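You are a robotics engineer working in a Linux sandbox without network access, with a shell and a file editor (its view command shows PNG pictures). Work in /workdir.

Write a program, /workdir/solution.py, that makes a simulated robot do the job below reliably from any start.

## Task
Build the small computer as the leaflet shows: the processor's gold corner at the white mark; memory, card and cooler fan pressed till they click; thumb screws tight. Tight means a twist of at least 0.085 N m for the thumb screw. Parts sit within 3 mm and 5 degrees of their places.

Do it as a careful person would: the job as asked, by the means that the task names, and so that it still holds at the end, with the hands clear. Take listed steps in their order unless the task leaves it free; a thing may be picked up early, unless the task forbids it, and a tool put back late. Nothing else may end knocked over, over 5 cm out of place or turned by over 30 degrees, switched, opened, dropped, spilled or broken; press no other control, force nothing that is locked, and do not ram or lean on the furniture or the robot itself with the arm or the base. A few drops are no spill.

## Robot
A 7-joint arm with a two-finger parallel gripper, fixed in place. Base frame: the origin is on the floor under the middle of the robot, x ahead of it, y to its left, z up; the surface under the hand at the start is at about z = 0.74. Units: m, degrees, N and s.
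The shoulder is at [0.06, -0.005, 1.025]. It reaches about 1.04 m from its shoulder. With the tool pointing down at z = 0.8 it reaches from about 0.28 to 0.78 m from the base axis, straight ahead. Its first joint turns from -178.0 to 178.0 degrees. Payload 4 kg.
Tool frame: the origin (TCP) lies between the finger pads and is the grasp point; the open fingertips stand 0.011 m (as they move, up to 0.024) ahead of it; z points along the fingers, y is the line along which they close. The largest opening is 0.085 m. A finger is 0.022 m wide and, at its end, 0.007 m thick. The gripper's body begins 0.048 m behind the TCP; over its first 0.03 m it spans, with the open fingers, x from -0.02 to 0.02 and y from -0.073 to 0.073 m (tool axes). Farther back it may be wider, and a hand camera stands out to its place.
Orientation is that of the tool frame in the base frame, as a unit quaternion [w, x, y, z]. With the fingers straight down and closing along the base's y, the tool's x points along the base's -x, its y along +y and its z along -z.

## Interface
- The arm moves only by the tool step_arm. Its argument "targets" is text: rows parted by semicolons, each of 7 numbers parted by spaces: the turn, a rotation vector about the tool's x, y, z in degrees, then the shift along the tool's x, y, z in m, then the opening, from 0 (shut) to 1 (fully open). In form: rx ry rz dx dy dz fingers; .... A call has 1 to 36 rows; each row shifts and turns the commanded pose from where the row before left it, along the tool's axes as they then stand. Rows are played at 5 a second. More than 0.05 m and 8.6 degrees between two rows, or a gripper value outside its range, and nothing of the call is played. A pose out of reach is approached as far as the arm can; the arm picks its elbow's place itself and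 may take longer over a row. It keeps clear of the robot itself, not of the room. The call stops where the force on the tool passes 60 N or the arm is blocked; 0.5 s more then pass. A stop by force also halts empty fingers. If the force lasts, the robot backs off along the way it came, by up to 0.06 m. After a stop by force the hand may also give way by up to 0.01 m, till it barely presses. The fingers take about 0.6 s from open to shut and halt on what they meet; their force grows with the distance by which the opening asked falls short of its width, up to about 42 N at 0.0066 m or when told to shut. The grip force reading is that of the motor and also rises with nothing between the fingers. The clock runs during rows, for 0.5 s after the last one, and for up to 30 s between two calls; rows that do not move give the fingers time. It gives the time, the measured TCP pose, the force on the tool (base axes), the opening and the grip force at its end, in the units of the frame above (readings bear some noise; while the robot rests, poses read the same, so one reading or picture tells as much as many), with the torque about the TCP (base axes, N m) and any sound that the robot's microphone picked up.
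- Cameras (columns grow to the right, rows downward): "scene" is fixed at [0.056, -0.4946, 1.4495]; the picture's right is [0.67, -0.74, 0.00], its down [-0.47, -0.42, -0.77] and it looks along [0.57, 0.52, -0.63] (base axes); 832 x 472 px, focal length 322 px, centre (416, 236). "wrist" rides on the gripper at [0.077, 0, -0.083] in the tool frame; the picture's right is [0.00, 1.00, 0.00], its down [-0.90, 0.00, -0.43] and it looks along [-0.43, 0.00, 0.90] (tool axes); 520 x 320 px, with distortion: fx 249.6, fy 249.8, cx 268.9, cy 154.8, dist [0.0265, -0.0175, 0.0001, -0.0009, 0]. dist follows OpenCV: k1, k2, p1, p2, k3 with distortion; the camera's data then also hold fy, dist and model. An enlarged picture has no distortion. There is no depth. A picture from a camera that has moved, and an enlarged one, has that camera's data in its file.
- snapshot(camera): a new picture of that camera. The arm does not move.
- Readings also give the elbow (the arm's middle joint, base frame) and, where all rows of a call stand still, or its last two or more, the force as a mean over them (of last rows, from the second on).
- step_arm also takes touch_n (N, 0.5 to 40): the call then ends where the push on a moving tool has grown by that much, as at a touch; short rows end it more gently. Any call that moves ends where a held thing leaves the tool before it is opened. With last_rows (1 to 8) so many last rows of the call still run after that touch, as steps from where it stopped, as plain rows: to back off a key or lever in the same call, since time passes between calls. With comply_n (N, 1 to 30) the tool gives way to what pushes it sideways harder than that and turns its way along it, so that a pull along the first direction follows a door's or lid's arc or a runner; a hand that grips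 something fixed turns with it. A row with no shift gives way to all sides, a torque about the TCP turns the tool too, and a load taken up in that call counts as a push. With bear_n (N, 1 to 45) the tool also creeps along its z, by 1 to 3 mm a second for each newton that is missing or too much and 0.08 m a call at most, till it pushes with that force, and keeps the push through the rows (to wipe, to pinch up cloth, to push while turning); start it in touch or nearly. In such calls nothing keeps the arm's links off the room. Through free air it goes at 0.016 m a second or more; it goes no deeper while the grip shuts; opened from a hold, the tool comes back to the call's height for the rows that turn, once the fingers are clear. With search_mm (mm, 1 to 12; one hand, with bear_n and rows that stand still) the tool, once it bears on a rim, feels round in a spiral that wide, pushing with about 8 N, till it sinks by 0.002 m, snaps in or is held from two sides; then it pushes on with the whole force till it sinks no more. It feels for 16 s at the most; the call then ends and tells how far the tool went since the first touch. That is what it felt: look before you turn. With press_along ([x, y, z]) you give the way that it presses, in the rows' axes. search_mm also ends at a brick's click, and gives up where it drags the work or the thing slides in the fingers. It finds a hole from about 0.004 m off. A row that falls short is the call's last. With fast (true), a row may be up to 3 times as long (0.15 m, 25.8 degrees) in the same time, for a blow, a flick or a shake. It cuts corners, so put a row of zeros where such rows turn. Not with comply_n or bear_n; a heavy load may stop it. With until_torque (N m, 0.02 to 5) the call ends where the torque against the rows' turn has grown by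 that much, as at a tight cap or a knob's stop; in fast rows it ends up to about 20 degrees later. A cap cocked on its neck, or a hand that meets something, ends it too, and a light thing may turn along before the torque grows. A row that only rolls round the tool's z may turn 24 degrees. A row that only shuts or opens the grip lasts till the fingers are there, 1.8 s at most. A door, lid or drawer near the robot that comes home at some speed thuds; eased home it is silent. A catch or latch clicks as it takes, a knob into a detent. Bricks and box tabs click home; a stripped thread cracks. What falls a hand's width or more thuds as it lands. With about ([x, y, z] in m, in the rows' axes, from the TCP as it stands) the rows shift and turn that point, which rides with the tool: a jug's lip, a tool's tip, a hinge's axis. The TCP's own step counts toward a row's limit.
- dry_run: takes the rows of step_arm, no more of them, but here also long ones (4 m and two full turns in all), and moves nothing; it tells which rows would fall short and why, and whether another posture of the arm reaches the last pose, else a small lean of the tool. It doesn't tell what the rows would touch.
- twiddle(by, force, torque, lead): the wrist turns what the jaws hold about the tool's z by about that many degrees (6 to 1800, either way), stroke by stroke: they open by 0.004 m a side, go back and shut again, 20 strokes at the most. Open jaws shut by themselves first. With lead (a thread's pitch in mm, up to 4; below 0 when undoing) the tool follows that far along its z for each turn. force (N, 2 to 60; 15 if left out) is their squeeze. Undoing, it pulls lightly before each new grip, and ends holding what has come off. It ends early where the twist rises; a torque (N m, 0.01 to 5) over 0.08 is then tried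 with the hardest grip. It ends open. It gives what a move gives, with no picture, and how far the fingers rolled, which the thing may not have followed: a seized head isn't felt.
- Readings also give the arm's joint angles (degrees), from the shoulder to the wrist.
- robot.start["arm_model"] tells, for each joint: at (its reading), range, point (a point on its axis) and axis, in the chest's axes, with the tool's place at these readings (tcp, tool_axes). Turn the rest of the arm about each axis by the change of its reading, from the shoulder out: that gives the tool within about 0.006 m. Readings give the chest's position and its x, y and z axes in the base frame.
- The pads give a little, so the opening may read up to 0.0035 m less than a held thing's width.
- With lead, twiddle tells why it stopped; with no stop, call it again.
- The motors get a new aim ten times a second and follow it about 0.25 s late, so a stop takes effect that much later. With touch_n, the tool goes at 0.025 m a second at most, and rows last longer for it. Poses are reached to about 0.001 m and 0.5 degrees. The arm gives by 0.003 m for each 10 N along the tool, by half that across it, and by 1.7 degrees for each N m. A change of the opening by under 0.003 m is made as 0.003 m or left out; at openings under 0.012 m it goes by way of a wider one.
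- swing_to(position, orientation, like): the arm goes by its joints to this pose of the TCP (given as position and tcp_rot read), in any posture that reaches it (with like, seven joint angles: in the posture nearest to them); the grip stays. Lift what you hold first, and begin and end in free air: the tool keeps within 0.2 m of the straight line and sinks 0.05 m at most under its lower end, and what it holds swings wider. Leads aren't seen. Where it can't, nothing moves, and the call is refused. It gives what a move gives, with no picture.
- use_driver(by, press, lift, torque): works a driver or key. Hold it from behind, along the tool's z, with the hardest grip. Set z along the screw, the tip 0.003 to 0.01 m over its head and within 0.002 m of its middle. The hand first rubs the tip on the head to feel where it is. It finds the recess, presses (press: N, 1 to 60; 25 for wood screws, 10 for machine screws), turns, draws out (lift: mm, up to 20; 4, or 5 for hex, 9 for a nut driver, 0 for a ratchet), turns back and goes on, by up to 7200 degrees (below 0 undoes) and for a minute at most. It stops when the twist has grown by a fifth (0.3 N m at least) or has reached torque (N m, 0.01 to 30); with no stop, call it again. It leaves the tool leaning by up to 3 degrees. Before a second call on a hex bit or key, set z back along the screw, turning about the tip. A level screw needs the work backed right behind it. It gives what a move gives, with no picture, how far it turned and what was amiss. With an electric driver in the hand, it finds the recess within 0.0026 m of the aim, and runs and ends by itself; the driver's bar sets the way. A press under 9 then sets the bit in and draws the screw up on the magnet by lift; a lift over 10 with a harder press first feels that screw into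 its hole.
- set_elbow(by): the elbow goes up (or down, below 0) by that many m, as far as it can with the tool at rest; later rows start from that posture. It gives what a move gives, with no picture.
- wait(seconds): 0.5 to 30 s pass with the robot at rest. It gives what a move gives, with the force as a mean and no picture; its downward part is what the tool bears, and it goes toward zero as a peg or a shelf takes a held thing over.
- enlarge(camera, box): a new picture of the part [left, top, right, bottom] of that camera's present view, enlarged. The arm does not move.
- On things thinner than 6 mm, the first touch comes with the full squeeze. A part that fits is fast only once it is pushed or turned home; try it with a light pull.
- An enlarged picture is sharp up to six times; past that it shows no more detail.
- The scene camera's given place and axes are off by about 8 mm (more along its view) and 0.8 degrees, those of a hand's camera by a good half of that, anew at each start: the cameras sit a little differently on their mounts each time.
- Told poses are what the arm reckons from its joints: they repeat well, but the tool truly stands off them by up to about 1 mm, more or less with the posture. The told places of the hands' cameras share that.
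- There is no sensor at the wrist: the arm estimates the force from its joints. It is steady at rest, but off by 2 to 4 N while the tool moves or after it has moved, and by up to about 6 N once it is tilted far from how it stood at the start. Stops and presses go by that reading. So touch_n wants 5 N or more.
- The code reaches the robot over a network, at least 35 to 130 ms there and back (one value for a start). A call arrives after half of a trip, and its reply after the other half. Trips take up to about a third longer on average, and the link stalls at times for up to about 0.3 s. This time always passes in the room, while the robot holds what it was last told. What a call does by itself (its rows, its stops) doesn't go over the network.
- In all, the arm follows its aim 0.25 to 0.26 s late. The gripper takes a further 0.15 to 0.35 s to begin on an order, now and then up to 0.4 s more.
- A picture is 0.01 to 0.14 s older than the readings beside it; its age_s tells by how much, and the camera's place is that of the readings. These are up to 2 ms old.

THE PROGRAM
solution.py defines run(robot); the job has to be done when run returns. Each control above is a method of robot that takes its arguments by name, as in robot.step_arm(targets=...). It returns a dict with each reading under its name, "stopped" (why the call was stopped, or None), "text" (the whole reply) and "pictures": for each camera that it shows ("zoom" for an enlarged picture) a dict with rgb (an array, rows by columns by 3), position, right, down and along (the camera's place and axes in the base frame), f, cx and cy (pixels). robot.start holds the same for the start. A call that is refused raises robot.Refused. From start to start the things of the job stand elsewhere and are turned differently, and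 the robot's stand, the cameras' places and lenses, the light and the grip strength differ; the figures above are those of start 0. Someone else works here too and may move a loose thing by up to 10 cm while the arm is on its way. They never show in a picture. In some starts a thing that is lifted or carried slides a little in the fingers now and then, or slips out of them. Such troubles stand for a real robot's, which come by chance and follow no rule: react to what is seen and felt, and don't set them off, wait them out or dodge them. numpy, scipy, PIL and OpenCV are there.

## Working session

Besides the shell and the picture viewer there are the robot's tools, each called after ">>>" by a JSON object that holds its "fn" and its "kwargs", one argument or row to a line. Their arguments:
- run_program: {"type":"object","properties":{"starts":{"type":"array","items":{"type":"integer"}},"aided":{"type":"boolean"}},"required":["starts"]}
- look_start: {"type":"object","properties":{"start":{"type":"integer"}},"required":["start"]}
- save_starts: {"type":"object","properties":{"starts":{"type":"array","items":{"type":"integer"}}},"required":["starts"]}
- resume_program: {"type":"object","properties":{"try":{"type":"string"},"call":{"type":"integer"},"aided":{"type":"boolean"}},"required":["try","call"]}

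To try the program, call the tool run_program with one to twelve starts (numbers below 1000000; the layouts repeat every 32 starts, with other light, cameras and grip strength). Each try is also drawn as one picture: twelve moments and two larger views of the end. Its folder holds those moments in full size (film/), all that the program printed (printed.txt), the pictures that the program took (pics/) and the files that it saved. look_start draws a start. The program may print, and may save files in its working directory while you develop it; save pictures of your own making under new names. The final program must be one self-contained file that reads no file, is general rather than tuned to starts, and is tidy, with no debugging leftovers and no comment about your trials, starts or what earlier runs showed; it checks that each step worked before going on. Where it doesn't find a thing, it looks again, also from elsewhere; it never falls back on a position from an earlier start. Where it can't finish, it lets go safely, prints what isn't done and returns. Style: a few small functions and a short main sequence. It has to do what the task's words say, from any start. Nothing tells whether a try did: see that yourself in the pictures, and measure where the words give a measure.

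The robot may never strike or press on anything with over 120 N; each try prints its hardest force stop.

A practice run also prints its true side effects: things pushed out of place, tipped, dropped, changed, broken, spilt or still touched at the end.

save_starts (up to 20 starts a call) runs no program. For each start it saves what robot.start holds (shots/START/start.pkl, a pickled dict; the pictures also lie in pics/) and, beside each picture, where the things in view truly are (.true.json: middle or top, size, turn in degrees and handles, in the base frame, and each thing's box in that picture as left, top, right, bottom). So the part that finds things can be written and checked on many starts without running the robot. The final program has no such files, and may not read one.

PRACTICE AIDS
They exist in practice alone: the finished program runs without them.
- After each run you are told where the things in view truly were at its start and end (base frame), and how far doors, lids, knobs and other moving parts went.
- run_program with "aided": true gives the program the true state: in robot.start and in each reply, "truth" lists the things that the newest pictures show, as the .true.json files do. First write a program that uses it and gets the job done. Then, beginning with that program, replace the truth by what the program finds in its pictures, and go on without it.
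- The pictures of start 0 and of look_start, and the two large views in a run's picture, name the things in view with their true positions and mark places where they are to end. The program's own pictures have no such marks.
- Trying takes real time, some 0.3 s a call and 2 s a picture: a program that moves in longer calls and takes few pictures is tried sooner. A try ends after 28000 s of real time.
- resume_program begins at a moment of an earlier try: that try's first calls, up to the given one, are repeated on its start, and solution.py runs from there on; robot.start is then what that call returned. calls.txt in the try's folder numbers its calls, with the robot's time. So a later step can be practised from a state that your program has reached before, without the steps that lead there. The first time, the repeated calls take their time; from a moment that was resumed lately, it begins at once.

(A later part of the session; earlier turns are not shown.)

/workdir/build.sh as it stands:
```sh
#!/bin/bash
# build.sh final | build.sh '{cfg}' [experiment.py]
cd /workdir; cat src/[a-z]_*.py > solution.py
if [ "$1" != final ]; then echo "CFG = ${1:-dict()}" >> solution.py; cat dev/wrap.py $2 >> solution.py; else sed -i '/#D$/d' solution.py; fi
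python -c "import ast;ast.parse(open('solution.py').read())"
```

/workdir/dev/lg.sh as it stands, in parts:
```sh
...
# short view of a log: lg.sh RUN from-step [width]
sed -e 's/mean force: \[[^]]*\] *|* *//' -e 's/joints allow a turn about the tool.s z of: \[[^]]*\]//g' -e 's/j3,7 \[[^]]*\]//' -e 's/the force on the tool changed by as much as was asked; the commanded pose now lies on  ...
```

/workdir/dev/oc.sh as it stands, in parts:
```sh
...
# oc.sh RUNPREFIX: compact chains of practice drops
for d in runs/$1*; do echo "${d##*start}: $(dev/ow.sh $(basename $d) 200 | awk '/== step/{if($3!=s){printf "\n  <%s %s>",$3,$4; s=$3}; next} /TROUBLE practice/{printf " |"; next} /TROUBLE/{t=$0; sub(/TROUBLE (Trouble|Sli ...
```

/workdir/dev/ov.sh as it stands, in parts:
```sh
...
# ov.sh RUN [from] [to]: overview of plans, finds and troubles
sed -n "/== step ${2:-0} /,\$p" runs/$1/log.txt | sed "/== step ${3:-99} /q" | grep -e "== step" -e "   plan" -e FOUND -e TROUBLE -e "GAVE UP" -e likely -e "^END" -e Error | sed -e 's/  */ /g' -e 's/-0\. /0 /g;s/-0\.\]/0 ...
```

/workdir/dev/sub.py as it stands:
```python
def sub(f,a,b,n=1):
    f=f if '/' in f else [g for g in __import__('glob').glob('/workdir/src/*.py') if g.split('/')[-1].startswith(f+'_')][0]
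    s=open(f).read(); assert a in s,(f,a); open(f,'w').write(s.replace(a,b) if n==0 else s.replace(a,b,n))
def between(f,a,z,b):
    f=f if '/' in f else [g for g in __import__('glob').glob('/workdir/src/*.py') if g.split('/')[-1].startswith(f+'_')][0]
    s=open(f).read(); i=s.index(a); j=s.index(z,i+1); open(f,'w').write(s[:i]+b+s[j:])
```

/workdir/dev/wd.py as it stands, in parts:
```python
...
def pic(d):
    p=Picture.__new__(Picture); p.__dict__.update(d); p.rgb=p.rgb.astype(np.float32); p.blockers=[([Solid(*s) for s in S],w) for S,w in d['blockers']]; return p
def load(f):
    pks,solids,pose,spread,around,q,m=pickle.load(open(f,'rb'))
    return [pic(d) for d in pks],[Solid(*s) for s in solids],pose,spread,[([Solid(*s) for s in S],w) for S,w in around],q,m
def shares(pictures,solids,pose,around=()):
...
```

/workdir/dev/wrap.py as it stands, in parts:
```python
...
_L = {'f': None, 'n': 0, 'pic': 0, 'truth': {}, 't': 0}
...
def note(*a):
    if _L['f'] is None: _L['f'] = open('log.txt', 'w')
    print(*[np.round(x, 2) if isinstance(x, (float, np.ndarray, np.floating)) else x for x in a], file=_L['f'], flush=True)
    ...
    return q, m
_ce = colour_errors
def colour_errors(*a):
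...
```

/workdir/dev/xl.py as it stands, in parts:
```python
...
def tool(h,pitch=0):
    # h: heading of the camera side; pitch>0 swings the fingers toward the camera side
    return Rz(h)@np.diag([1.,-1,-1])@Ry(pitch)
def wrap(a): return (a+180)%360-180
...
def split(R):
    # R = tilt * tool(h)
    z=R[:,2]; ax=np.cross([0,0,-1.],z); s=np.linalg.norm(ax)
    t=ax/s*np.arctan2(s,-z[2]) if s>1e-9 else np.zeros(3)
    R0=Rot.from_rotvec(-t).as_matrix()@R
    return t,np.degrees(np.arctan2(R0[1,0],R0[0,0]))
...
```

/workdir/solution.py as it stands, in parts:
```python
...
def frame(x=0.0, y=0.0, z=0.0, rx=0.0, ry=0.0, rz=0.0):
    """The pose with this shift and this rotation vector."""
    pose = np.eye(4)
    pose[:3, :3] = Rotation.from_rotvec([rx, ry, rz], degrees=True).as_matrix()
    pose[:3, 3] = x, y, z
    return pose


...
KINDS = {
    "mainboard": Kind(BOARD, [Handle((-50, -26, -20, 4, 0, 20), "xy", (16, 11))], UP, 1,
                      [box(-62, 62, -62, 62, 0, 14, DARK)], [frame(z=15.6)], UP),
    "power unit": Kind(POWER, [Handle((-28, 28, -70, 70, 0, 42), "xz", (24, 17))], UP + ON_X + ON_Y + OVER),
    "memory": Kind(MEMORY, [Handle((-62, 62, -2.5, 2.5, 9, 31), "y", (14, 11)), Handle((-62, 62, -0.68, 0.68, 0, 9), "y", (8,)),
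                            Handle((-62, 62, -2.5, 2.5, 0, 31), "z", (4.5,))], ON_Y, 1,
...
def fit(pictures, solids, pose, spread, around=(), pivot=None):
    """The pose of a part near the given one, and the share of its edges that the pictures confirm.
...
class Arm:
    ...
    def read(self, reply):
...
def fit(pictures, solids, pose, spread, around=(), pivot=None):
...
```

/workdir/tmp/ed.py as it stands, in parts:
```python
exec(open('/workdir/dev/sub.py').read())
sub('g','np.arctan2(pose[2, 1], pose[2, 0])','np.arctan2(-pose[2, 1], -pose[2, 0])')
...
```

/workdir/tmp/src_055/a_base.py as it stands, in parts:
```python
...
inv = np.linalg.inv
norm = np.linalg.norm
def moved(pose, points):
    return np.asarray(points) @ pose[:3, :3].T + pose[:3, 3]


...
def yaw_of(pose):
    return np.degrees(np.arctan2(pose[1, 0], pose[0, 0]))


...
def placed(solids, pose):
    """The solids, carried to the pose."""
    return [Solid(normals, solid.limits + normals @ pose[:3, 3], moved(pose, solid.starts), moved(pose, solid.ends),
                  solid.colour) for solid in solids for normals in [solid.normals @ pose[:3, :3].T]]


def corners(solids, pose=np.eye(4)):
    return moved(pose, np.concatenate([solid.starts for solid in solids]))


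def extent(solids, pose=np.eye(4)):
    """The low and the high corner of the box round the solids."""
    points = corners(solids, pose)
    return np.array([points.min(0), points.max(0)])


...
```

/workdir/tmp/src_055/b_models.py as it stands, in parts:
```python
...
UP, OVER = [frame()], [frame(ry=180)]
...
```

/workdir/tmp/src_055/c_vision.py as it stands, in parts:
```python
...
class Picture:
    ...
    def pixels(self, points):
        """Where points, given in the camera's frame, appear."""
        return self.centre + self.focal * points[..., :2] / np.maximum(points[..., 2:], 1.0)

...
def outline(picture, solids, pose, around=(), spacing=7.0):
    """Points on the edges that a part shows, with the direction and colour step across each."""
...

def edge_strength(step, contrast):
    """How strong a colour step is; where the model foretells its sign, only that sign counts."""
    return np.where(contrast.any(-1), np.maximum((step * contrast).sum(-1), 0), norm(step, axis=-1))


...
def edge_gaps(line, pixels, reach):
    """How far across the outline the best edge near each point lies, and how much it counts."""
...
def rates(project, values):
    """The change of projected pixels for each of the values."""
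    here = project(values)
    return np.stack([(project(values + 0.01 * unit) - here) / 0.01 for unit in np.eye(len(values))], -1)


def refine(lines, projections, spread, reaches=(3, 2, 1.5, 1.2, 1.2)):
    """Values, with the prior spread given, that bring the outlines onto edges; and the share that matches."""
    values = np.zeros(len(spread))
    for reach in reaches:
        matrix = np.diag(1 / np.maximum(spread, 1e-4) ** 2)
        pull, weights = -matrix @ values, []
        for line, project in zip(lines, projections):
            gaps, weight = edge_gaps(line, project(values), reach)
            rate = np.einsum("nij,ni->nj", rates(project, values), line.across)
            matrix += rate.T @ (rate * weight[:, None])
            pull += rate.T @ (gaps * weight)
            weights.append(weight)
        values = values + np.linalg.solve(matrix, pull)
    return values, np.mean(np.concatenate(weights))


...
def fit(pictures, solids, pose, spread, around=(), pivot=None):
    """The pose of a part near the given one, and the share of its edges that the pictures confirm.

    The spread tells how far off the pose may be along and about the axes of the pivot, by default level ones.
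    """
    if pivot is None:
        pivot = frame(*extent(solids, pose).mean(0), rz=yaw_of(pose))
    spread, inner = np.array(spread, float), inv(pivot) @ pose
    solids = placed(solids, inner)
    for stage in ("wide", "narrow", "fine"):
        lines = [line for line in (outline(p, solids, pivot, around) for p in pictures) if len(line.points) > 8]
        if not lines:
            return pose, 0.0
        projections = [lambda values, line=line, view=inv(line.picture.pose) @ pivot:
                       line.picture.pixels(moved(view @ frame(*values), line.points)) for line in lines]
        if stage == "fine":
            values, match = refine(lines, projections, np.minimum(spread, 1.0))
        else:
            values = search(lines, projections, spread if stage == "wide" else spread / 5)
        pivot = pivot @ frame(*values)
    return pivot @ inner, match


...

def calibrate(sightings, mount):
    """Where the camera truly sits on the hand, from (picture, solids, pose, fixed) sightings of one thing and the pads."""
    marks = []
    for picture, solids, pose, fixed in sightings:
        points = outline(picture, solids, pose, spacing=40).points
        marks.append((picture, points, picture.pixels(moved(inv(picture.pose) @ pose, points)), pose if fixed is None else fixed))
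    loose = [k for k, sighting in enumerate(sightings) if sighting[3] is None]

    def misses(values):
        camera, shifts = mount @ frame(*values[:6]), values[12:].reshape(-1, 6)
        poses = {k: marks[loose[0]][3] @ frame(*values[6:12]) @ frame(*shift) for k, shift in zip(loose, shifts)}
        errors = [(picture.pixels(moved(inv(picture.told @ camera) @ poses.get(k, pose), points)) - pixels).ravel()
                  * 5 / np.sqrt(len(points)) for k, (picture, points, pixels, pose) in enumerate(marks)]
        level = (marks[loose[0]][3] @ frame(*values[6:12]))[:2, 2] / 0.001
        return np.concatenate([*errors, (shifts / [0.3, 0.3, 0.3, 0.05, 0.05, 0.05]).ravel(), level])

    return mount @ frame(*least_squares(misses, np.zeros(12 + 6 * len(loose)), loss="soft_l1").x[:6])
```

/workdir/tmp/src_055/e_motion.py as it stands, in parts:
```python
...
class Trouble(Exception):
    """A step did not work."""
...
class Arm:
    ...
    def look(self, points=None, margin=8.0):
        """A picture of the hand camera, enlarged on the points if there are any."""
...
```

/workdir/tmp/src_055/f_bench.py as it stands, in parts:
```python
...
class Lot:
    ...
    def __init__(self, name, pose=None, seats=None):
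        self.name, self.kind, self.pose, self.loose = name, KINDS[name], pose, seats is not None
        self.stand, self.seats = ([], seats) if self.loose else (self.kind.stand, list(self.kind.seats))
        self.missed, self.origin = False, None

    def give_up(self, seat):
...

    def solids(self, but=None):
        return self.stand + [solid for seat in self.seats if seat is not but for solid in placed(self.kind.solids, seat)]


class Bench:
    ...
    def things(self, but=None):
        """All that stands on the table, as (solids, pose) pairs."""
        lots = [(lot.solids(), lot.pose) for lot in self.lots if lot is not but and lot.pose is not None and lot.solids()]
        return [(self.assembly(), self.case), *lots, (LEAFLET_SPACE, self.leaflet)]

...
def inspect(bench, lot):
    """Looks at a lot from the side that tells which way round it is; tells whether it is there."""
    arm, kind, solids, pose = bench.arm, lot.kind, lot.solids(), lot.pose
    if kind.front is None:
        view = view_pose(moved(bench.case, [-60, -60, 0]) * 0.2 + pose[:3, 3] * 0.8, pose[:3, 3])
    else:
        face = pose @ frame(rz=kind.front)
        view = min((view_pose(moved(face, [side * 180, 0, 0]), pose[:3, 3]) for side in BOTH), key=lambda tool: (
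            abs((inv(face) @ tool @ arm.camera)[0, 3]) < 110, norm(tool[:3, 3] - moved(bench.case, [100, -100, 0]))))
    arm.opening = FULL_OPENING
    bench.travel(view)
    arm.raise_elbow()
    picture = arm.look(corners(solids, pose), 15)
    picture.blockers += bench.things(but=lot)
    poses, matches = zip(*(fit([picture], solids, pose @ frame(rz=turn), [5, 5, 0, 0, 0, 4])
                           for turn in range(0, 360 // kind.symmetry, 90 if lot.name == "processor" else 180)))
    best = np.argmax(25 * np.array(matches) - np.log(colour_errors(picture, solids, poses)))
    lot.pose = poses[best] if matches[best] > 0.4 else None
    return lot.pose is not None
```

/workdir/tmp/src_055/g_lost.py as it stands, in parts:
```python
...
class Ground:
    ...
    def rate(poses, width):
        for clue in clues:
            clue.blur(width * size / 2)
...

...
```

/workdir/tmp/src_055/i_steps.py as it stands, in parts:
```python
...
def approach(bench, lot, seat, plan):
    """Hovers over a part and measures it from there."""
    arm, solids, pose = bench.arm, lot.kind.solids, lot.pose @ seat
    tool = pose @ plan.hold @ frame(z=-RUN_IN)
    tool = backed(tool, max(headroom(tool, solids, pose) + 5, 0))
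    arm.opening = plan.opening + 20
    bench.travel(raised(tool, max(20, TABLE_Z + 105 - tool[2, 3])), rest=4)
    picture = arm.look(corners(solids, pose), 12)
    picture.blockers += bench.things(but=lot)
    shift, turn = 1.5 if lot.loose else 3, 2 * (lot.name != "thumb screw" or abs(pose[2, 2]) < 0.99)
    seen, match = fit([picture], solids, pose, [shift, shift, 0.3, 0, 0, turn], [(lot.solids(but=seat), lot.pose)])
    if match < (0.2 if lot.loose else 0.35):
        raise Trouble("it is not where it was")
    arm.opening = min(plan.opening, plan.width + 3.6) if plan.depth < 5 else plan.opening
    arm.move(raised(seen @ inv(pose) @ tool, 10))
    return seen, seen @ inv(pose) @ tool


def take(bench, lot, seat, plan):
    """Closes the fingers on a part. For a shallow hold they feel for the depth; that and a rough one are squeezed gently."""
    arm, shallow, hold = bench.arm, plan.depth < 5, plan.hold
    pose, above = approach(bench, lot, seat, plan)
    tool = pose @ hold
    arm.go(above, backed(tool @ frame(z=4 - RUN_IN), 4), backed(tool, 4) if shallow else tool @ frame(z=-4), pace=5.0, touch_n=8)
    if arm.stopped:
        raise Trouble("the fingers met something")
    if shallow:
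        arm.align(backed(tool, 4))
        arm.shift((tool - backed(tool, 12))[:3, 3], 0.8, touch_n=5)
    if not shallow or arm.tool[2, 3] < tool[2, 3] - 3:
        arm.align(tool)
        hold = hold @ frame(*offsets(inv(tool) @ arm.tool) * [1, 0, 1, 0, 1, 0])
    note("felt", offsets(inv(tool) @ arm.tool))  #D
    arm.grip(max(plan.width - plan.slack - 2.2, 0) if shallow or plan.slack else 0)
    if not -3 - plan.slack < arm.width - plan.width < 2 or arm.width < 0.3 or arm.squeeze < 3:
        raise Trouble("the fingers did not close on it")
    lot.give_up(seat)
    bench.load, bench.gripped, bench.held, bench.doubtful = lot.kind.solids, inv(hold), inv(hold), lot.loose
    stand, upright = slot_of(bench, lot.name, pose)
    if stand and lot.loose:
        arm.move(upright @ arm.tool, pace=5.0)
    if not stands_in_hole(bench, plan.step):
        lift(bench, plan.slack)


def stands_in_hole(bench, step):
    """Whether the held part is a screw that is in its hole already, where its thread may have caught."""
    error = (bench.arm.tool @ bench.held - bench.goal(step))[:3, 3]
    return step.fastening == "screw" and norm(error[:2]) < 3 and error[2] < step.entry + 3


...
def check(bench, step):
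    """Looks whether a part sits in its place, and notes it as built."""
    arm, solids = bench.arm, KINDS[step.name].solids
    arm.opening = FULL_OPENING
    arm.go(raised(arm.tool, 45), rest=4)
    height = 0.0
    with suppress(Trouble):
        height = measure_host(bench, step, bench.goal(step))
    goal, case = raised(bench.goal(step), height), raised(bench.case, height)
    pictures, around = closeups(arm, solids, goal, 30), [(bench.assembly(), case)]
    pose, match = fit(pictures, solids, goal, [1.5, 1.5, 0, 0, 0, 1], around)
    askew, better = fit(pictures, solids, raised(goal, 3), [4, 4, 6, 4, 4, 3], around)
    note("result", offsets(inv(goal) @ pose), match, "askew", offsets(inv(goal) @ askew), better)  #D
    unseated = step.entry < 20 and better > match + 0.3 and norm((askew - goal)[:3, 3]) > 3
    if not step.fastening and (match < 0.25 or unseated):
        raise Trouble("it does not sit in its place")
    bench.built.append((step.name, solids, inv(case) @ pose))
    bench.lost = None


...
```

```bash
cd /workdir; export OMP_NUM_THREADS=1; cp tmp/final_055.py solution.py; cat > dev/wd2.py <<'E'
exec(open('/workdir/dev/wd.py').read().split("if __name__")[0])
for f in sorted(glob.glob('/workdir/runs/%s/disp*.pkl'%sys.argv[1])):
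    name,out=pickle.load(open(f,'rb')); S=KINDS[name].solids; rows=collections.defaultdict(list)
    for what,(x,y),pose,d in out:
        p=pic(d)
        turns=range(0,360//KINDS[name].symmetry,180) if what=='inspect' else [0]
        q,m,t=max(((*fit([p],S,pose@frame(rz=t),[5,5,0,0,0,4] if what=='inspect' else [3,3,.3,0,0,2]),t) for t in turns),key=lambda r:r[1])
        if m>(0.4 if what=='inspect' else 0.35):
            s,al=shares([p],S,q); rows[what].append('(%d,%d)%s %.2f/%.2f'%(x,y,'T'*(t>0),m,s[:2].min()))
    for w in rows: print(name,w,' '.join(rows[w]))
E
python3 dev/wd2.py 058_start31 > tmp/o1 2>&1 & python3 dev/wd2.py 058_start16 > tmp/o2 2>&1; wait; cat tmp/o1 tmp/o2 | cut -c1-260 | head -24
```

```text
heatsink inspect (0,0) 0.87/0.55 (33,0) 0.42/0.09 (-16,0) 0.68/0.13 (0,31) 0.42/0.18 (0,-25) 0.44/0.16
heatsink approach (0,0) 0.85/0.46 (-16,0) 0.51/0.10 (0,-25) 0.44/0.19
cooler fan inspect (0,0) 0.85/0.75
cooler fan approach (0,0) 0.88/0.84
power unit inspect (0,0) 0.87/0.83 (0,-23) 0.55/0.46 (0,85)T 0.50/0.36
power unit approach (0,0) 0.87/0.82 (0,32) 0.37/0.28 (0,57) 0.39/0.27 (0,-23) 0.50/0.48 (0,85) 0.43/0.45
cage inspect (0,0) 0.82/0.82 (-17,0)T 0.40/0.38 (0,28) 0.54/0.20 (0,-34)T 0.52/0.21 (0,-51)T 0.43/0.16
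cage approach (0,0) 0.88/0.73 (-17,0) 0.45/0.44 (0,28) 0.70/0.28 (0,51) 0.62/0.08 (0,59) 0.58/0.06 (0,-34) 0.54/0.04 (0,-51) 0.42/0.04 (0,-59) 0.37/0.04 (0,85) 0.43/0.07
case fan inspect (0,0) 0.82/0.79
case fan approach (0,0) 0.71/0.71
heatsink inspect (0,0) 0.88/0.59 (-16,0) 0.65/0.09 (0,31) 0.47/0.23 (0,-25) 0.45/0.20
heatsink approach (0,0) 0.85/0.50 (33,0) 0.37/0.05 (-16,0) 0.55/0.10 (0,31) 0.38/0.16 (0,-25) 0.45/0.18
cooler fan inspect (0,0) 0.85/0.78
cooler fan approach (0,0) 0.87/0.83
power unit inspect (0,0) 0.90/0.82 (0,-23) 0.55/0.47 (0,85)T 0.53/0.37
power unit approach (0,0) 0.84/0.76 (0,32) 0.42/0.31 (0,53) 0.38/0.27 (0,57) 0.46/0.40 (0,-23) 0.47/0.42 (0,85) 0.45/0.45
cage inspect (0,0) 0.83/0.83 (0,28) 0.58/0.28 (0,51) 0.41/0.24 (0,-34) 0.55/0.15 (0,-51)T 0.46/0.21
cage approach (0,0) 0.95/0.95 (-17,0) 0.49/0.47 (0,28) 0.78/0.31 (0,51) 0.71/0.19 (0,59) 0.69/0.23 (0,-34) 0.58/0.13 (0,-51) 0.45/0.12 (0,-59) 0.38/0.12 (0,85) 0.55/0.16
case fan inspect (0,0) 0.73/0.69
case fan approach (0,0) 0.82/0.82
```

```bash
cd /workdir; export OMP_NUM_THREADS=1; cat > dev/wd3.py <<'E'
exec(open('/workdir/dev/wd.py').read().split("if __name__")[0])
import itertools; out=[]
for d in sorted(g for a in sys.argv[2:] for g in glob.glob('/workdir/runs/%s*'%a)):
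    name='-'; rows=[]
    for line in open(d+'/log.txt'):
        s=re.match(r'== step \d+ (.*) after',line)
        if s: name=s[1]
        f=re.match(r' +fit#(\d+) (\S+) d .* m ([\d.]+)',line)
        if f: rows.append((name,f[2],int(f[1]),float(f[3])))
    for (name,who),g in itertools.groupby(rows,lambda r:r[:2]):
        g=list(g); r=max(g,key=lambda r:r[3]+0.1*(r is g[0])*(who!='inspect'))
        try: P,S,pose,spread,around,q,m=load('%s/fits/%03d.pkl'%(d,r[2]))
        except Exception: continue
        s,al=shares(P,S,q,around); out.append((d.split('/')[-1],r[2],who,name,m,s,al))
pickle.dump(out,open(sys.argv[1],'wb'))
E
python3 dev/wd3.py tmp/wd_a.pkl 025 026 027 028 2>&1 | tail -3 & python3 dev/wd3.py tmp/wd_b.pkl 024 031 032 033 2>&1 | tail -3; wait; cat > tmp/q.py <<'E'
import pickle,collections,numpy as np
R=pickle.load(open('tmp/wd_a.pkl','rb'))+pickle.load(open('tmp/wd_b.pkl','rb')); D=collections.defaultdict(list)
for run,k,who,name,m,s,al in R:
    c=min(m,2*((s*al+15*m)/(al+15)).min()); D[who,name].append((m,c))
    if c<m-0.03: print(run,k,who,name,'%.2f -> %.2f'%(m,c),s.round(2),al.round())
print(len(R))
for k in sorted(D):
    if k[0] in('check','measure_held','hold_pose','held_pose') or k[0] in ('inspect','approach') and k[1] in('cage','power unit','heatsink','cooler fan','case fan'):
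        a=np.sort(np.array(D[k])[:,1]); print(*k,len(a),a[:5].round(2),'med %.2f'%np.median(a))
E
python3 tmp/q.py | cut -c1-130 | head -70
```

```text
027_start3 65 measure_host thumb screw 0.49 -> 0.31 [0.07 0.43 0.74] [56. 19. 77.]
024_start12 123 place cage 0.81 -> 0.74 [0.88 0.63 0.27] [1191.  273.   66.]
3462
approach cage 46 [0.82 0.82 0.83 0.83 0.83] med 0.88
approach case fan 52 [0.73 0.74 0.74 0.75 0.76] med 0.90
approach cooler fan 49 [0.81 0.81 0.81 0.81 0.82] med 0.86
approach heatsink 49 [0.72 0.75 0.77 0.77 0.77] med 0.82
approach power unit 47 [0.16 0.74 0.76 0.77 0.78] med 0.86
check cage 27 [0.73 0.77 0.78 0.79 0.81] med 0.86
check card 32 [0.58 0.61 0.62 0.63 0.65] med 0.76
check case fan 14 [0.61 0.69 0.89 0.9  0.91] med 0.92
check cooler fan 32 [0.56 0.65 0.67 0.67 0.69] med 0.72
check drive 17 [0.48 0.52 0.55 0.55 0.59] med 0.74
check heatsink 33 [0.8  0.81 0.82 0.82 0.83] med 0.87
check mainboard 42 [0.6  0.61 0.61 0.63 0.63] med 0.70
check memory 61 [0.49 0.5  0.53 0.55 0.56] med 0.75
check power unit 27 [0.74 0.75 0.76 0.77 0.78] med 0.82
check processor 32 [0.78 0.78 0.79 0.8  0.81] med 0.83
check thumb screw 85 [0.12 0.64 0.66 0.66 0.67] med 0.76
inspect cage 44 [0.69 0.69 0.69 0.7  0.73] med 0.81
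inspect case fan 44 [0.65 0.67 0.68 0.68 0.69] med 0.76
inspect cooler fan 51 [0.02 0.05 0.72 0.8  0.82] med 0.93
inspect heatsink 50 [0.04 0.85 0.85 0.85 0.86] med 0.89
inspect power unit 48 [0.22 0.3  0.67 0.68 0.71] med 0.87
measure_held cage 17 [0.67 0.74 0.75 0.78 0.79] med 0.87
measure_held card 39 [0.05 0.46 0.51 0.52 0.61] med 0.69
measure_held case fan 58 [0.61 0.61 0.65 0.67 0.69] med 0.77
measure_held cooler fan 18 [0.52 0.56 0.58 0.65 0.66] med 0.71
measure_held drive 30 [0.55 0.55 0.57 0.66 0.68] med 0.77
measure_held heatsink 19 [0.65 0.67 0.68 0.68 0.71] med 0.77
measure_held mainboard 28 [0.49 0.55 0.56 0.62 0.62] med 0.65
measure_held memory 41 [0.32 0.5  0.51 0.51 0.56] med 0.74
measure_held power unit 16 [0.65 0.66 0.68 0.7  0.71] med 0.77
measure_held processor 26 [0.48 0.51 0.51 0.52 0.53] med 0.58
measure_held thumb screw 59 [0.34 0.36 0.38 0.41 0.42] med 0.66
```

```bash
cd /workdir; export OMP_NUM_THREADS=1; python3 - <<'E'
exec(open('/workdir/dev/sub.py').read())
sub('c','''def refine(lines, projections, spread''','''def matching_share(weights, normals):
    """The share of the edges that match, cut where those across one axis lag far behind, as on a part that has slid along it."""
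    share, facing = weights.mean(), (normals / norm(normals, axis=1)[:, None]) ** 2
    return min(share, 2 * ((weights @ facing + 15 * share) / (facing.sum(0) + 15)).min())


def refine(lines, projections, spread''')
sub('c','pull, weights = -matrix @ values, []','pull, weights, normals = -matrix @ values, [], []')
sub('c','''            weights.append(weight)
''','''            weights.append(weight)
            normals.append(rate[:, :3])
''')
sub('c','return values, np.mean(np.concatenate(weights))','return values, matching_share(np.concatenate(weights), np.concatenate(normals))')
E
cat > dev/wd4.py <<'E'
# in-grip pictures with displaced beliefs
exec(open('/workdir/dev/wd.py').read().split("if __name__")[0])
R=pickle.load(open('/workdir/tmp/wd_a.pkl','rb'))+pickle.load(open('/workdir/tmp/wd_b.pkl','rb'))
for name in sys.argv[1].split(','):
    D=collections.defaultdict(list)
    for run,k,who,n,m,s,al in [r for r in R if r[2]=='measure_held' and r[3]==name][:12]:
        P,S,pose,spread,around,q,m=load('/workdir/runs/%s/fits/%03d.pkl'%(run,k)); tool=P[0].blockers[0][1]; x=tool[:3,0]*[1,1,0]; x/=norm(x)
        for d in (0,-60,-30,30,60): D[d].append(fit(P[:1],S,frame(*d*x)@q,[3,3,.3,0,0,2],around)[1])
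    print(name,' | '.join('%d: %.2f %.2f %.2f'%(d,*np.percentile(v,[0,50,100])) for d,v in D.items()))
E
(python3 dev/wd2.py 058_start31; python3 dev/wd4.py "cage,heatsink") > tmp/o1 2>&1 & (python3 dev/wd2.py 058_start16;python3 dev/wd4.py "power unit,cooler fan,case fan") > tmp/o2 2>&1; wait; cat tmp/o1 tmp/o2 | sed 's|/0\.[0-9]*||g' | cut -c1-200 | head -30
```

```text
heatsink inspect (0,0) 0.87 (0,31) 0.42
heatsink approach (0,0) 0.85 (0,-25) 0.44
cooler fan inspect (0,0) 0.85
cooler fan approach (0,0) 0.88
power unit inspect (0,0) 0.87 (0,-23) 0.55 (0,85)T 0.50
power unit approach (0,0) 0.87 (0,32) 0.37 (0,57) 0.39 (0,-23) 0.50 (0,85) 0.43
cage inspect (0,0) 0.82 (-17,0)T 0.40 (0,28) 0.54 (0,-34)T 0.52 (0,-51)T 0.41
cage approach (0,0) 0.88 (-17,0) 0.45 (0,28) 0.70 (0,51) 0.48 (0,59) 0.39
case fan inspect (0,0) 0.82
case fan approach (0,0) 0.71
cage 0: 0.74 0.89 0.95 | -60: 0.35 0.49 0.58 | -30: 0.39 0.48 0.57 | 30: 0.29 0.72 0.89 | 60: 0.25 0.63 0.74
heatsink 0: 0.78 0.83 0.86 | -60: 0.16 0.18 0.26 | -30: 0.26 0.30 0.35 | 30: 0.46 0.52 0.55 | 60: 0.29 0.33 0.40
heatsink inspect (0,0) 0.88 (0,31) 0.47 (0,-25) 0.44
heatsink approach (0,0) 0.85 (0,31) 0.37 (0,-25) 0.43
cooler fan inspect (0,0) 0.85
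cooler fan approach (0,0) 0.87
power unit inspect (0,0) 0.90 (0,-23) 0.55 (0,85)T 0.53
power unit approach (0,0) 0.84 (0,32) 0.42 (0,53) 0.38 (0,57) 0.46 (0,-23) 0.47 (0,85) 0.45
cage inspect (0,0) 0.83 (0,28) 0.58 (0,51) 0.41 (0,-34)T 0.55 (0,-51)T 0.46
cage approach (0,0) 0.95 (-17,0) 0.49 (0,28) 0.78 (0,51) 0.63 (0,59) 0.69 (0,-34) 0.40 (0,85) 0.45
case fan inspect (0,0) 0.73
case fan approach (0,0) 0.82
power unit 0: 0.80 0.85 0.89 | -60: 0.23 0.28 0.31 | -30: 0.31 0.39 0.43 | 30: 0.28 0.36 0.45 | 60: 0.26 0.38 0.45
cooler fan 0: 0.54 0.77 0.84 | -60: 0.22 0.37 0.42 | -30: 0.18 0.22 0.27 | 30: 0.26 0.30 0.44 | 60: 0.50 0.57 0.72
case fan 0: 0.70 0.89 0.98 | -60: 0.00 0.31 0.49 | -30: 0.09 0.22 0.48 | 30: 0.11 0.50 0.67 | 60: 0.00 0.44 0.67
```

```bash
cd /workdir; export OMP_NUM_THREADS=1; cat > dev/wd5.py <<'E'
exec(open('/workdir/dev/wd.py').read().split("if __name__")[0])
last=[None]; _ms=matching_share
def matching_share(w,n): last[0]=(w.astype(np.float32),n.astype(np.float32)); return w.mean()
out=[]; R=pickle.load(open('/workdir/tmp/wd_a.pkl','rb'))+pickle.load(open('/workdir/tmp/wd_b.pkl','rb'))
if sys.argv[1]=='f':
    for f in sorted(glob.glob('/workdir/runs/058*/disp*.pkl')):
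        name,o=pickle.load(open(f,'rb')); S=KINDS[name].solids
        for what,(x,y),pose,d in o:
            for t in range(0,360//KINDS[name].symmetry,180) if what=='inspect' else [0]:
                if (x or y) and fit([pic(d)],S,pose@frame(rz=t),[5,5,0,0,0,4] if what=='inspect' else [3,3,.3,0,0,2])[1]>0.35: out.append((what,name,(round(x),round(y)),*last[0]))
    for name in ('cage','heatsink','power unit'):
        for run,k,who,n,m,s,al in [r for r in R if r[2]=='measure_held' and r[3]==name][:12]:
            P,S,pose,spread,around,q,m=load('/workdir/runs/%s/fits/%03d.pkl'%(run,k)); tool=P[0].blockers[0][1]; x=tool[:3,0]*[1,1,0]; x/=norm(x)
            for d in (-60,-30,30,60): fit(P[:1],S,frame(*d*x)@q,[3,3,.3,0,0,2],around); out.append(('held',name,d,*last[0]))
else:
    for run,k,who,n,m,s,al in R:
        if m<0.45: continue
        P,S,pose,spread,around,q,m=load('/workdir/runs/%s/fits/%03d.pkl'%(run,k)); pivot=frame(*extent(S,q).mean(0),rz=yaw_of(q)); S=placed(S,inv(pivot)@q)
        lines=[l for l in (outline(p,S,pivot,around) for p in P) if len(l.points)>8]
        if lines: refine(lines,[lambda v,l=l:l.picture.pixels(moved(inv(l.picture.pose)@pivot@frame(*v),l.points)) for l in lines],np.zeros(6),(1.2,)); out.append((who,n,(run,k),*last[0]))
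pickle.dump(out,open('/workdir/tmp/wn_%s.pkl'%sys.argv[1],'wb'))
E
python3 dev/wd5.py f 2>&1 | tail -3 & python3 dev/wd5.py t 2>&1 | tail -3; wait; cat > tmp/q.py <<'E'
import pickle,numpy as np
F,T=(pickle.load(open('tmp/wn_%s.pkl'%c,'rb')) for c in 'ft'); free=('cage','power unit','heatsink','cooler fan','case fan')
def sc(w,n,e,k,g):
    m=w.mean(); f=(n/np.linalg.norm(n,axis=1)[:,None])**e; return min(m,g*((w@f+k*m)/(f.sum(0)+k)).min())
for e in (2,4,8):
  for k in (4,10):
   for g in (1.6,2):
    t=np.array([(sc(w,n,e,k,g),w.mean()) for _,_,_,w,n in T]); tf=np.sort([s for (s,_),r in zip(t,T) if r[0] in('inspect','approach') and r[1] in free])
    f=np.sort([sc(w,n,e,k,g) for a,_,_,w,n in F if a!='held'])[::-1]; h=np.array([sc(w,n,e,k,g) for a,_,d,w,n in F if a=='held' and abs(d)==60])
    print(e,k,g,'cut>.03: %d >.1: %d'%((t[:,1]-t[:,0]>.03).sum(),(t[:,1]-t[:,0]>.1).sum()),'true',tf[:3].round(2),'false',f[:6].round(2),'held60>0.5: %d'%(h>0.5).sum())
E
python3 tmp/q.py | cut -c1-160
```

```text
2 4 1.6 cut>.03: 51 >.1: 22 true [0.62 0.65 0.67] false [0.57 0.55 0.55 0.55 0.53 0.5 ] held60>0.5: 1
2 4 2 cut>.03: 7 >.1: 6 true [0.65 0.67 0.68] false [0.7  0.69 0.58 0.55 0.55 0.54] held60>0.5: 5
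2 10 1.6 cut>.03: 23 >.1: 11 true [0.65 0.65 0.67] false [0.66 0.65 0.55 0.55 0.53 0.52] held60>0.5: 4
2 10 2 cut>.03: 6 >.1: 2 true [0.65 0.67 0.68] false [0.78 0.7  0.63 0.58 0.55 0.55] held60>0.5: 11
4 4 1.6 cut>.03: 76 >.1: 33 true [0.56 0.65 0.66] false [0.6  0.58 0.55 0.55 0.53 0.5 ] held60>0.5: 1
4 4 2 cut>.03: 19 >.1: 11 true [0.65 0.67 0.68] false [0.72 0.7  0.58 0.55 0.55 0.55] held60>0.5: 5
4 10 1.6 cut>.03: 32 >.1: 14 true [0.61 0.65 0.67] false [0.7  0.7  0.55 0.55 0.53 0.53] held60>0.5: 6
4 10 2 cut>.03: 8 >.1: 1 true [0.65 0.67 0.68] false [0.78 0.7  0.65 0.58 0.58 0.55] held60>0.5: 14
8 4 1.6 cut>.03: 59 >.1: 23 true [0.53 0.62 0.65] false [0.67 0.65 0.55 0.55 0.53 0.5 ] held60>0.5: 4
8 4 2 cut>.03: 8 >.1: 6 true [0.65 0.66 0.67] false [0.78 0.7  0.58 0.58 0.55 0.55] held60>0.5: 10
8 10 1.6 cut>.03: 27 >.1: 10 true [0.58 0.65 0.67] false [0.78 0.7  0.56 0.55 0.55 0.53] held60>0.5: 11
8 10 2 cut>.03: 6 >.1: 1 true [0.65 0.67 0.68] false [0.78 0.7  0.69 0.65 0.58 0.55] held60>0.5: 15
```

```bash
cd /workdir; cat >> tmp/q.py <<'E'
E
sed -i '/^for e in/,$d' tmp/q.py; cat >> tmp/q.py <<'E'
import collections
for k,g in ((4,1.7),):
    D=collections.defaultdict(list)
    for a,b,c,w,n in T:
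        s=sc(w,n,2,k,g)
        if w.mean()-s>.03: D[a,b].append('%.2f>%.2f'%(w.mean(),s))
    for key in D: print(*key,*D[key][:9])
    print([(a,b,c,round(float(sc(w,n,2,k,g)),2)) for a,b,c,w,n in F if sc(w,n,2,k,g)>0.53])
E
python3 tmp/q.py | cut -c1-900
```

```text
check cage 0.82>0.76 0.82>0.72 0.83>0.68 0.76>0.51 0.79>0.61 0.77>0.52 0.78>0.64 0.83>0.77
measure_held memory 0.79>0.74 0.82>0.74 0.57>0.29 0.72>0.66 0.68>0.59 0.63>0.53
measure_held drive 0.85>0.70 0.71>0.62 0.84>0.76
approach heatsink 0.82>0.77 0.79>0.66 0.84>0.81
measure_host thumb screw 0.48>0.17
measure_held processor 0.62>0.50
place power unit 0.75>0.69 0.79>0.52 0.71>0.65 0.72>0.69
place cage 0.81>0.52
inspect memory 0.85>0.75
check power unit 0.77>0.74
[('inspect', 'power unit', (0, -24), 0.55), ('approach', 'cage', (0, 29), 0.59), ('inspect', 'power unit', (0, -24), 0.55), ('approach', 'cage', (0, 29), 0.6), ('held', 'cage', 30, 0.58), ('held', 'cage', 30, 0.65), ('held', 'cage', 60, 0.55), ('held', 'cage', 30, 0.6), ('held', 'cage', 30, 0.64), ('held', 'heatsink', 30, 0.55), ('held', 'heatsink', 30, 0.55)]
```

```bash
cd /workdir; export OMP_NUM_THREADS=1; cp tmp/src_055/c_vision.py src/; python3 - <<'E'
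exec(open('/workdir/dev/sub.py').read())
sub('c','''def calibrate(sightings''','''def strict_match(pictures, solids, pose, around=()):
    """The share of a part's edges that match, cut where those across one axis lag behind, as when it has slid along the others."""
    weights, normals = np.zeros(1), np.ones((1, 3))
    for line in outlines(pictures, solids, pose, around):
        project = projection(line, pose)
        weights = np.r_[weights, edge_gaps(line, project(np.zeros(3)), 1.2)[1]]
        normals = np.r_[normals, np.einsum("nij,ni->nj", rates(project, np.zeros(3)), line.across)]
    share, facing = weights.mean(), (normals / norm(normals, axis=1)[:, None]) ** 2
    return min(share, 1.7 * ((weights @ facing + 4 * share) / (facing.sum(0) + 4)).min())


def calibrate(sightings''')
sub('c','''        lines = [line for line in (outline(p, solids, pivot, around) for p in pictures) if len(line.points) > 8]
''','''        lines = outlines(pictures, solids, pivot, around)
''')
between('c','        projections = [lambda values','        if stage == "fine"','        projections = [projection(line, pivot) for line in lines]\n')
sub('c','''def edge_strength(''','''def outlines(pictures, solids, pose, around):
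    """A part's outlines in those pictures that show it."""
    return [line for line in (outline(picture, solids, pose, around) for picture in pictures) if len(line.points) > 8]


def projection(line, pose):
    """The function that tells where an outline appears with the part so many offsets from this pose."""
    view = inv(line.picture.pose) @ pose
    return lambda values: line.picture.pixels(moved(view @ frame(*values), line.points))


def edge_strength(''')
sub('f','''        self.missed, self.origin = False, None
''','''        self.bare, self.missed, self.origin = not (self.loose or self.stand), False, None
''')
sub('f','''    def solids(self, but=None):''','''    def is_shifted(self, picture, pose):
        """Whether a part of the kit that stands on the bare table, where anyone may move it, is off this pose."""
        return self.bare and strict_match([picture], self.kind.solids, pose) < 0.58

    def solids(self, but=None):''')
sub('f','''if matches[best] > 0.4 else None''','''if matches[best] > 0.4 and not lot.is_shifted(picture, poses[best]) else None''')
sub('i','''    if match < (0.2 if lot.loose else 0.35):''','''    if match < (0.2 if lot.loose else 0.35) or lot.is_shifted(picture, seen):''')
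sub('i','''        raise Trouble("the fingers did not close on it")
''','''        raise Trouble("the fingers did not close on it")
    if lot.bare and is_off_centre(bench, lot, pose):
        raise Trouble("it is not where it was")
''')
sub('i','''def stands_in_hole(bench, step):''','''def is_off_centre(bench, lot, pose):
    """Whether the part between the fingers has been moved since it was measured in this pose."""
    picture = bench.arm.look(corners(lot.kind.solids, pose), 20)
    picture.blockers += bench.things(but=lot)
    return lot.is_shifted(picture, fit([picture], lot.kind.solids, pose, [3, 3, 0.5, 0.5, 0.5, 2])[0])


def stands_in_hole(bench, step):''')
sub('i','''(match < 0.25 or unseated)''','''(unseated or strict_match(pictures, solids, pose, around) < 0.3)''')
sub('/workdir/dev/wrap.py','''_ce = colour_errors''','''_sm = strict_match
def strict_match(*a):
    s = _sm(*a); st = _insp.stack(0); note('   strict', st[2 if st[1].function == 'is_shifted' else 1].function, _L.get('name'), '%.2f' % s); return s
_ce = colour_errors''')
E
cat > dev/e14.py <<'E'
# a stand-in for the mover: the belief about the part is displaced along its length at one of three moments
_in14, _ap14 = inspect, approach; _L['faked'] = {}
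def _fake(bench, lot, when):
    k = list(KINDS).index(lot.name) + int(bench.arm.lens['f'] * 1000)
    if lot.name not in ('cage', 'power unit') or not lot.bare or _L['faked'].get((lot.name, when)): return frame()
    _L['faked'][lot.name, when] = 1; d = (-1) ** (k + when) * (40 + 3 * (k % 7)); note('FAKE', lot.name, when, d); return frame(y=d)
def inspect(bench, lot):
    lot.pose = lot.pose @ _fake(bench, lot, 0); ok = _in14(bench, lot)
    if ok: lot.pose = lot.pose @ _fake(bench, lot, 1) if int(bench.arm.lens['f'] * 1000) % 2 else lot.pose
    return ok
def approach(bench, lot, seat, plan):
    seen, tool = _ap14(bench, lot, seat, plan); d = seen @ _fake(bench, lot, 2) @ inv(seen); lot.pose = d @ lot.pose
    return d @ seen, d @ tool
E
cat > dev/ow.sh <<'E'
#!/bin/bash
# ow.sh PREFIX: chains of steps that had trouble
for d in runs/$1*; do echo "${d##*start}: $(grep -e "== step" -e "   plan" -e FOUND -e TROUBLE -e "GAVE UP" -e "limit at" -e FAKE -e Error $d/log.txt | sed "s/[(),']/ /g" | awk '/== step/{printf "\n  <%s %s>",$3,$4; next} /FAKE/{printf " fake%s/%s",$(NF-1),$NF; next} /TROUBLE practice/{printf " |"; next} /TROUBLE/{t=$0; sub(/TROUBLE (Trouble|Slipped|Refusal) */,"",t); sub(/it slipped out of the fingers/,"SLIP",t); sub(/ *call /," c",t); printf " [%s]", t; next} /limit at/{printf " !FORCE %s!",$1; next} /GAVE UP/{printf " GAVEUP"; next} /Error/{printf " %s",$0; next} /FOUND/{match($0,/tilt [0-9]+ [0-9]+/); printf " f%s:%s", $2, substr($0,RSTART+5,RLENGTH-5); next} / plan/{printf " %s", ($2=="TABLE")?"T":($2=="STAND")?"S":($2=="NONE")?"DRAG":"G"}' | grep -v '> G$')"; done
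E
chmod +x dev/ow.sh; ./build.sh 'dict(skip=(0,1,2,3,4,5,6,7,8,11,13,14))' dev/e14.py
```

```text
(no output)
```

>>> {"fn": "run_program", "kwargs": {
  "starts": [223,144,1,8],
  "aided": true
}}

```text
start 223: the program ran to its end; ended at 459 s after 245 calls; force stops 0; side effects: none; picture: runs/059_start223/film.png
truly, at the start (base frame, m): small mainboard middle [0.285, 0.661, 0.768], turned -40.0 degrees; new processor middle [0.22, 0.388, 0.756], turned -51.0 degrees; small heatsink middle [0.18, 0.492, 0.757], turned 148.0 degrees; slim power unit middle [0.619, 0.253, 0.761], turned -49.0 degrees; twin drive cage middle [0.712, 0.209, 0.763], turned -31.0 degrees; small hard drive middle [0.805, 0.195, 0.78], turned -59.0 degrees; small hard drive middle [0.823, 0.166, 0.78], turned -59.0 degrees; white case fan middle [0.702, 0.377, 0.77], turned 133.0 degrees; thumb screw middle [0.282, 0.322, 0.763], turned -38.0 degrees; thumb screw middle [0.315, 0.296, 0.763], turned -38.0 degrees; thumb screw middle [0.348, 0.269, 0.763], turned -38.0 degrees; cooler fan middle [0.057, 0.656, 0.747], turned -158.0 degrees; blue memory module middle [0.535, 0.114, 0.76], turned -66.0 degrees; blue memory module middle [0.565, 0.127, 0.76], turned -66.0 degrees; network card middle [0.426, 0.159, 0.769], turned -33.0 degrees; screw stand middle [0.315, 0.296, 0.748], turned -38.0 degrees
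truly, at the end (base frame, m): small mainboard middle [0.285, 0.661, 0.768], turned -40.0 degrees; new processor middle [0.22, 0.388, 0.756], turned -51.0 degrees; small heatsink middle [0.18, 0.492, 0.757], turned 148.0 degrees; slim power unit middle [0.569, 0.338, 0.769], turned -45.0 degrees; twin drive cage middle [0.521, 0.385, 0.779], turned -45.0 degrees; small hard drive middle [0.805, 0.195, 0.78], turned -59.0 degrees; small hard drive middle [0.823, 0.166, 0.78], turned -59.0 degrees; white case fan middle [0.449, 0.314, 0.778], turned -45.0 degrees; thumb screw middle [0.282, 0.322, 0.763], turned -38.0 degrees; thumb screw middle [0.315, 0.296, 0.763], turned -38.0 degrees; thumb screw middle [0.348, 0.269, 0.763], turned -38.0 degrees; cooler fan middle [0.057, 0.656, 0.747], turned -158.0 degrees; network card middle [0.426, 0.159, 0.769], turned -33.0 degrees; small computer case middle [0.468, 0.407, 0.775], turned -45.0 degrees; screw stand middle [0.315, 0.296, 0.748], turned -38.0 degrees; card stand middle [0.424, 0.168, 0.746], turned 57.0 degrees

start 144: the program ran to its end; ended at 412 s after 229 calls; force stops 0; side effects: none; picture: runs/059_start144/film.png
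truly, at the start (base frame, m): small mainboard middle [0.252, 0.663, 0.768], turned -40.0 degrees; new processor middle [0.233, 0.362, 0.756], turned -50.0 degrees; small heatsink middle [0.188, 0.493, 0.757], turned 157.0 degrees; slim power unit middle [0.701, 0.283, 0.761], turned -41.0 degrees; twin drive cage middle [0.651, 0.049, 0.763], turned 131.0 degrees; small hard drive middle [0.829, 0.25, 0.78], turned -56.0 degrees; small hard drive middle [0.848, 0.222, 0.78], turned -56.0 degrees; white case fan middle [0.824, 0.086, 0.77], turned -113.0 degrees; thumb screw middle [0.304, 0.327, 0.763], turned -63.0 degrees; thumb screw middle [0.323, 0.29, 0.763], turned -63.0 degrees; thumb screw middle [0.343, 0.252, 0.763], turned -63.0 degrees; cooler fan middle [0.055, 0.578, 0.747], turned 21.0 degrees; blue memory module middle [0.584, 0.151, 0.76], turned -23.0 degrees; blue memory module middle [0.597, 0.18, 0.76], turned -23.0 degrees; network card middle [0.429, 0.182, 0.769], turned -65.0 degrees; screw stand middle [0.323, 0.29, 0.748], turned -63.0 degrees
truly, at the end (base frame, m): small mainboard middle [0.252, 0.663, 0.768], turned -40.0 degrees; new processor middle [0.233, 0.362, 0.756], turned -50.0 degrees; small heatsink middle [0.188, 0.493, 0.757], turned 157.0 degrees; slim power unit middle [0.57, 0.338, 0.769], turned -45.0 degrees; twin drive cage middle [0.521, 0.385, 0.779], turned -45.0 degrees; small hard drive middle [0.829, 0.25, 0.78], turned -56.0 degrees; small hard drive middle [0.848, 0.222, 0.78], turned -56.0 degrees; white case fan middle [0.449, 0.314, 0.778], turned -45.0 degrees; thumb screw middle [0.304, 0.327, 0.763], turned -63.0 degrees; thumb screw middle [0.323, 0.29, 0.763], turned -63.0 degrees; thumb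 screw middle [0.343, 0.252, 0.763], turned -63.0 degrees; cooler fan middle [0.055, 0.578, 0.747], turned 21.0 degrees; blue memory module middle [0.584, 0.151, 0.76], turned -23.0 degrees; blue memory module middle [0.597, 0.18, 0.76], turned -23.0 degrees; network card middle [0.429, 0.182, 0.769], turned -65.0 degrees; small computer case middle [0.468, 0.407, 0.775], turned -45.0 degrees

start 1: the program ran to its end; ended at 383 s after 217 calls; force stops 0; side effects: none; picture: runs/059_start1/film.png
truly, at the start (base frame, m): small mainboard middle [0.169, 0.642, 0.768], turned -42.0 degrees; new processor middle [0.189, 0.369, 0.756], turned -20.0 degrees; small heatsink middle [0.118, 0.464, 0.757], turned 137.0 degrees; slim power unit middle [0.475, 0.024, 0.761], turned 41.0 degrees; twin drive cage middle [0.567, 0.265, 0.763], turned -22.0 degrees; small hard drive middle [0.693, 0.149, 0.78], turned -52.0 degrees; small hard drive middle [0.713, 0.122, 0.78], turned -52.0 degrees; white case fan middle [0.825, 0.222, 0.77], turned -140.0 degrees; thumb screw middle [0.248, 0.322, 0.763], turned -43.0 degrees; thumb screw middle [0.278, 0.294, 0.763], turned -43.0 degrees; thumb screw middle [0.309, 0.265, 0.763], turned -43.0 degrees; cooler fan middle [-0.022, 0.545, 0.747], turned -9.0 degrees; blue memory module middle [0.514, 0.108, 0.76], turned -61.0 degrees; blue memory module middle [0.542, 0.123, 0.76], turned -61.0 degrees; network card middle [0.386, 0.189, 0.769], turned -40.0 degrees; memory stand middle [0.528, 0.116, 0.746], turned -61.0 degrees
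truly, at the end (base frame, m): small mainboard middle [0.169, 0.642, 0.768], turned -42.0 degrees; new processor middle [0.189, 0.369, 0.756], turned -20.0 degrees; small heatsink middle [0.118, 0.464, 0.757], turned 137.0 degrees; slim power unit middle [0.499, 0.337, 0.769], turned -45.0 degrees; twin drive cage middle [0.45, 0.385, 0.779], turned -45.0 degrees; small hard drive middle [0.693, 0.149, 0.78], turned -52.0 degrees; small hard drive middle [0.713, 0.122, 0.78], turned -52.0 degrees; white case fan middle [0.378, 0.314, 0.778], turned -45.0 degrees; thumb screw middle [0.248, 0.322, 0.763], turned -43.0 degrees; thumb screw middle [0.278, 0.294, 0.763], turned -43.0 degrees; thumb screw middle [0.309, 0.265, 0.763], turned -43.0 degrees; cooler fan middle [-0.022, 0.545, 0.747], turned -9.0 degrees; blue memory module middle [0.514, 0.108, 0.76], turned -61.0 degrees; blue memory module middle [0.542, 0.123, 0.76], turned -61.0 degrees; network card middle [0.386, 0.189, 0.769], turned -40.0 degrees; small computer case middle [0.398, 0.407, 0.775], turned -45.0 degrees

start 8: the program ran to its end; ended at 485 s after 248 calls; force stops 0; side effects: none; picture: runs/059_start8/film.png
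truly, at the start (base frame, m): small mainboard middle [0.275, 0.62, 0.768], turned -33.0 degrees; new processor middle [0.324, 0.341, 0.756], turned -24.0 degrees; small heatsink middle [0.209, 0.422, 0.757], turned 13.0 degrees; slim power unit middle [0.689, 0.218, 0.761], turned -31.0 degrees; twin drive cage middle [0.845, 0.014, 0.763], turned 75.0 degrees; small hard drive middle [0.817, 0.196, 0.78], turned -55.0 degrees; small hard drive middle [0.836, 0.168, 0.78], turned -55.0 degrees; white case fan middle [0.727, 0.067, 0.77], turned 79.0 degrees; thumb screw middle [0.366, 0.235, 0.763], turned -44.0 degrees; thumb screw middle [0.396, 0.206, 0.763], turned -44.0 degrees; thumb screw middle [0.426, 0.177, 0.763], turned -44.0 degrees; cooler fan middle [0.149, 0.512, 0.747], turned -30.0 degrees; blue memory module middle [0.574, 0.049, 0.76], turned -41.0 degrees; blue memory module middle [0.595, 0.073, 0.76], turned -41.0 degrees; network card middle [0.491, 0.124, 0.769], turned -49.0 degrees; processor rest middle [0.324, 0.341, 0.747], turned -24.0 degrees
truly, at the end (base frame, m): small mainboard middle [0.275, 0.62, 0.768], turned -33.0 degrees; new processor middle [0.324, 0.341, 0.756], turned -24.0 degrees; small heatsink middle [0.209, 0.422, 0.757], turned 13.0 degrees; slim power unit middle [0.602, 0.3, 0.769], turned -45.0 degrees; twin drive cage middle [0.555, 0.349, 0.779], turned -46.0 degrees; small hard drive middle [0.817, 0.196, 0.78], turned -55.0 degrees; small hard drive middle [0.836, 0.168, 0.78], turned -55.0 degrees; white case fan middle [0.483, 0.277, 0.778], turned -46.0 degrees; thumb screw middle [0.366, 0.235, 0.763], turned -44.0 degrees; thumb screw middle [0.396, 0.206, 0.763], turned -44.0 degrees; thumb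 screw middle [0.426, 0.177, 0.763], turned -44.0 degrees; cooler fan middle [0.149, 0.512, 0.747], turned -30.0 degrees; blue memory module middle [0.574, 0.049, 0.76], turned -41.0 degrees; blue memory module middle [0.595, 0.073, 0.76], turned -41.0 degrees; network card middle [0.491, 0.124, 0.769], turned -49.0 degrees; small computer case middle [0.503, 0.371, 0.775], turned -45.0 degrees
```

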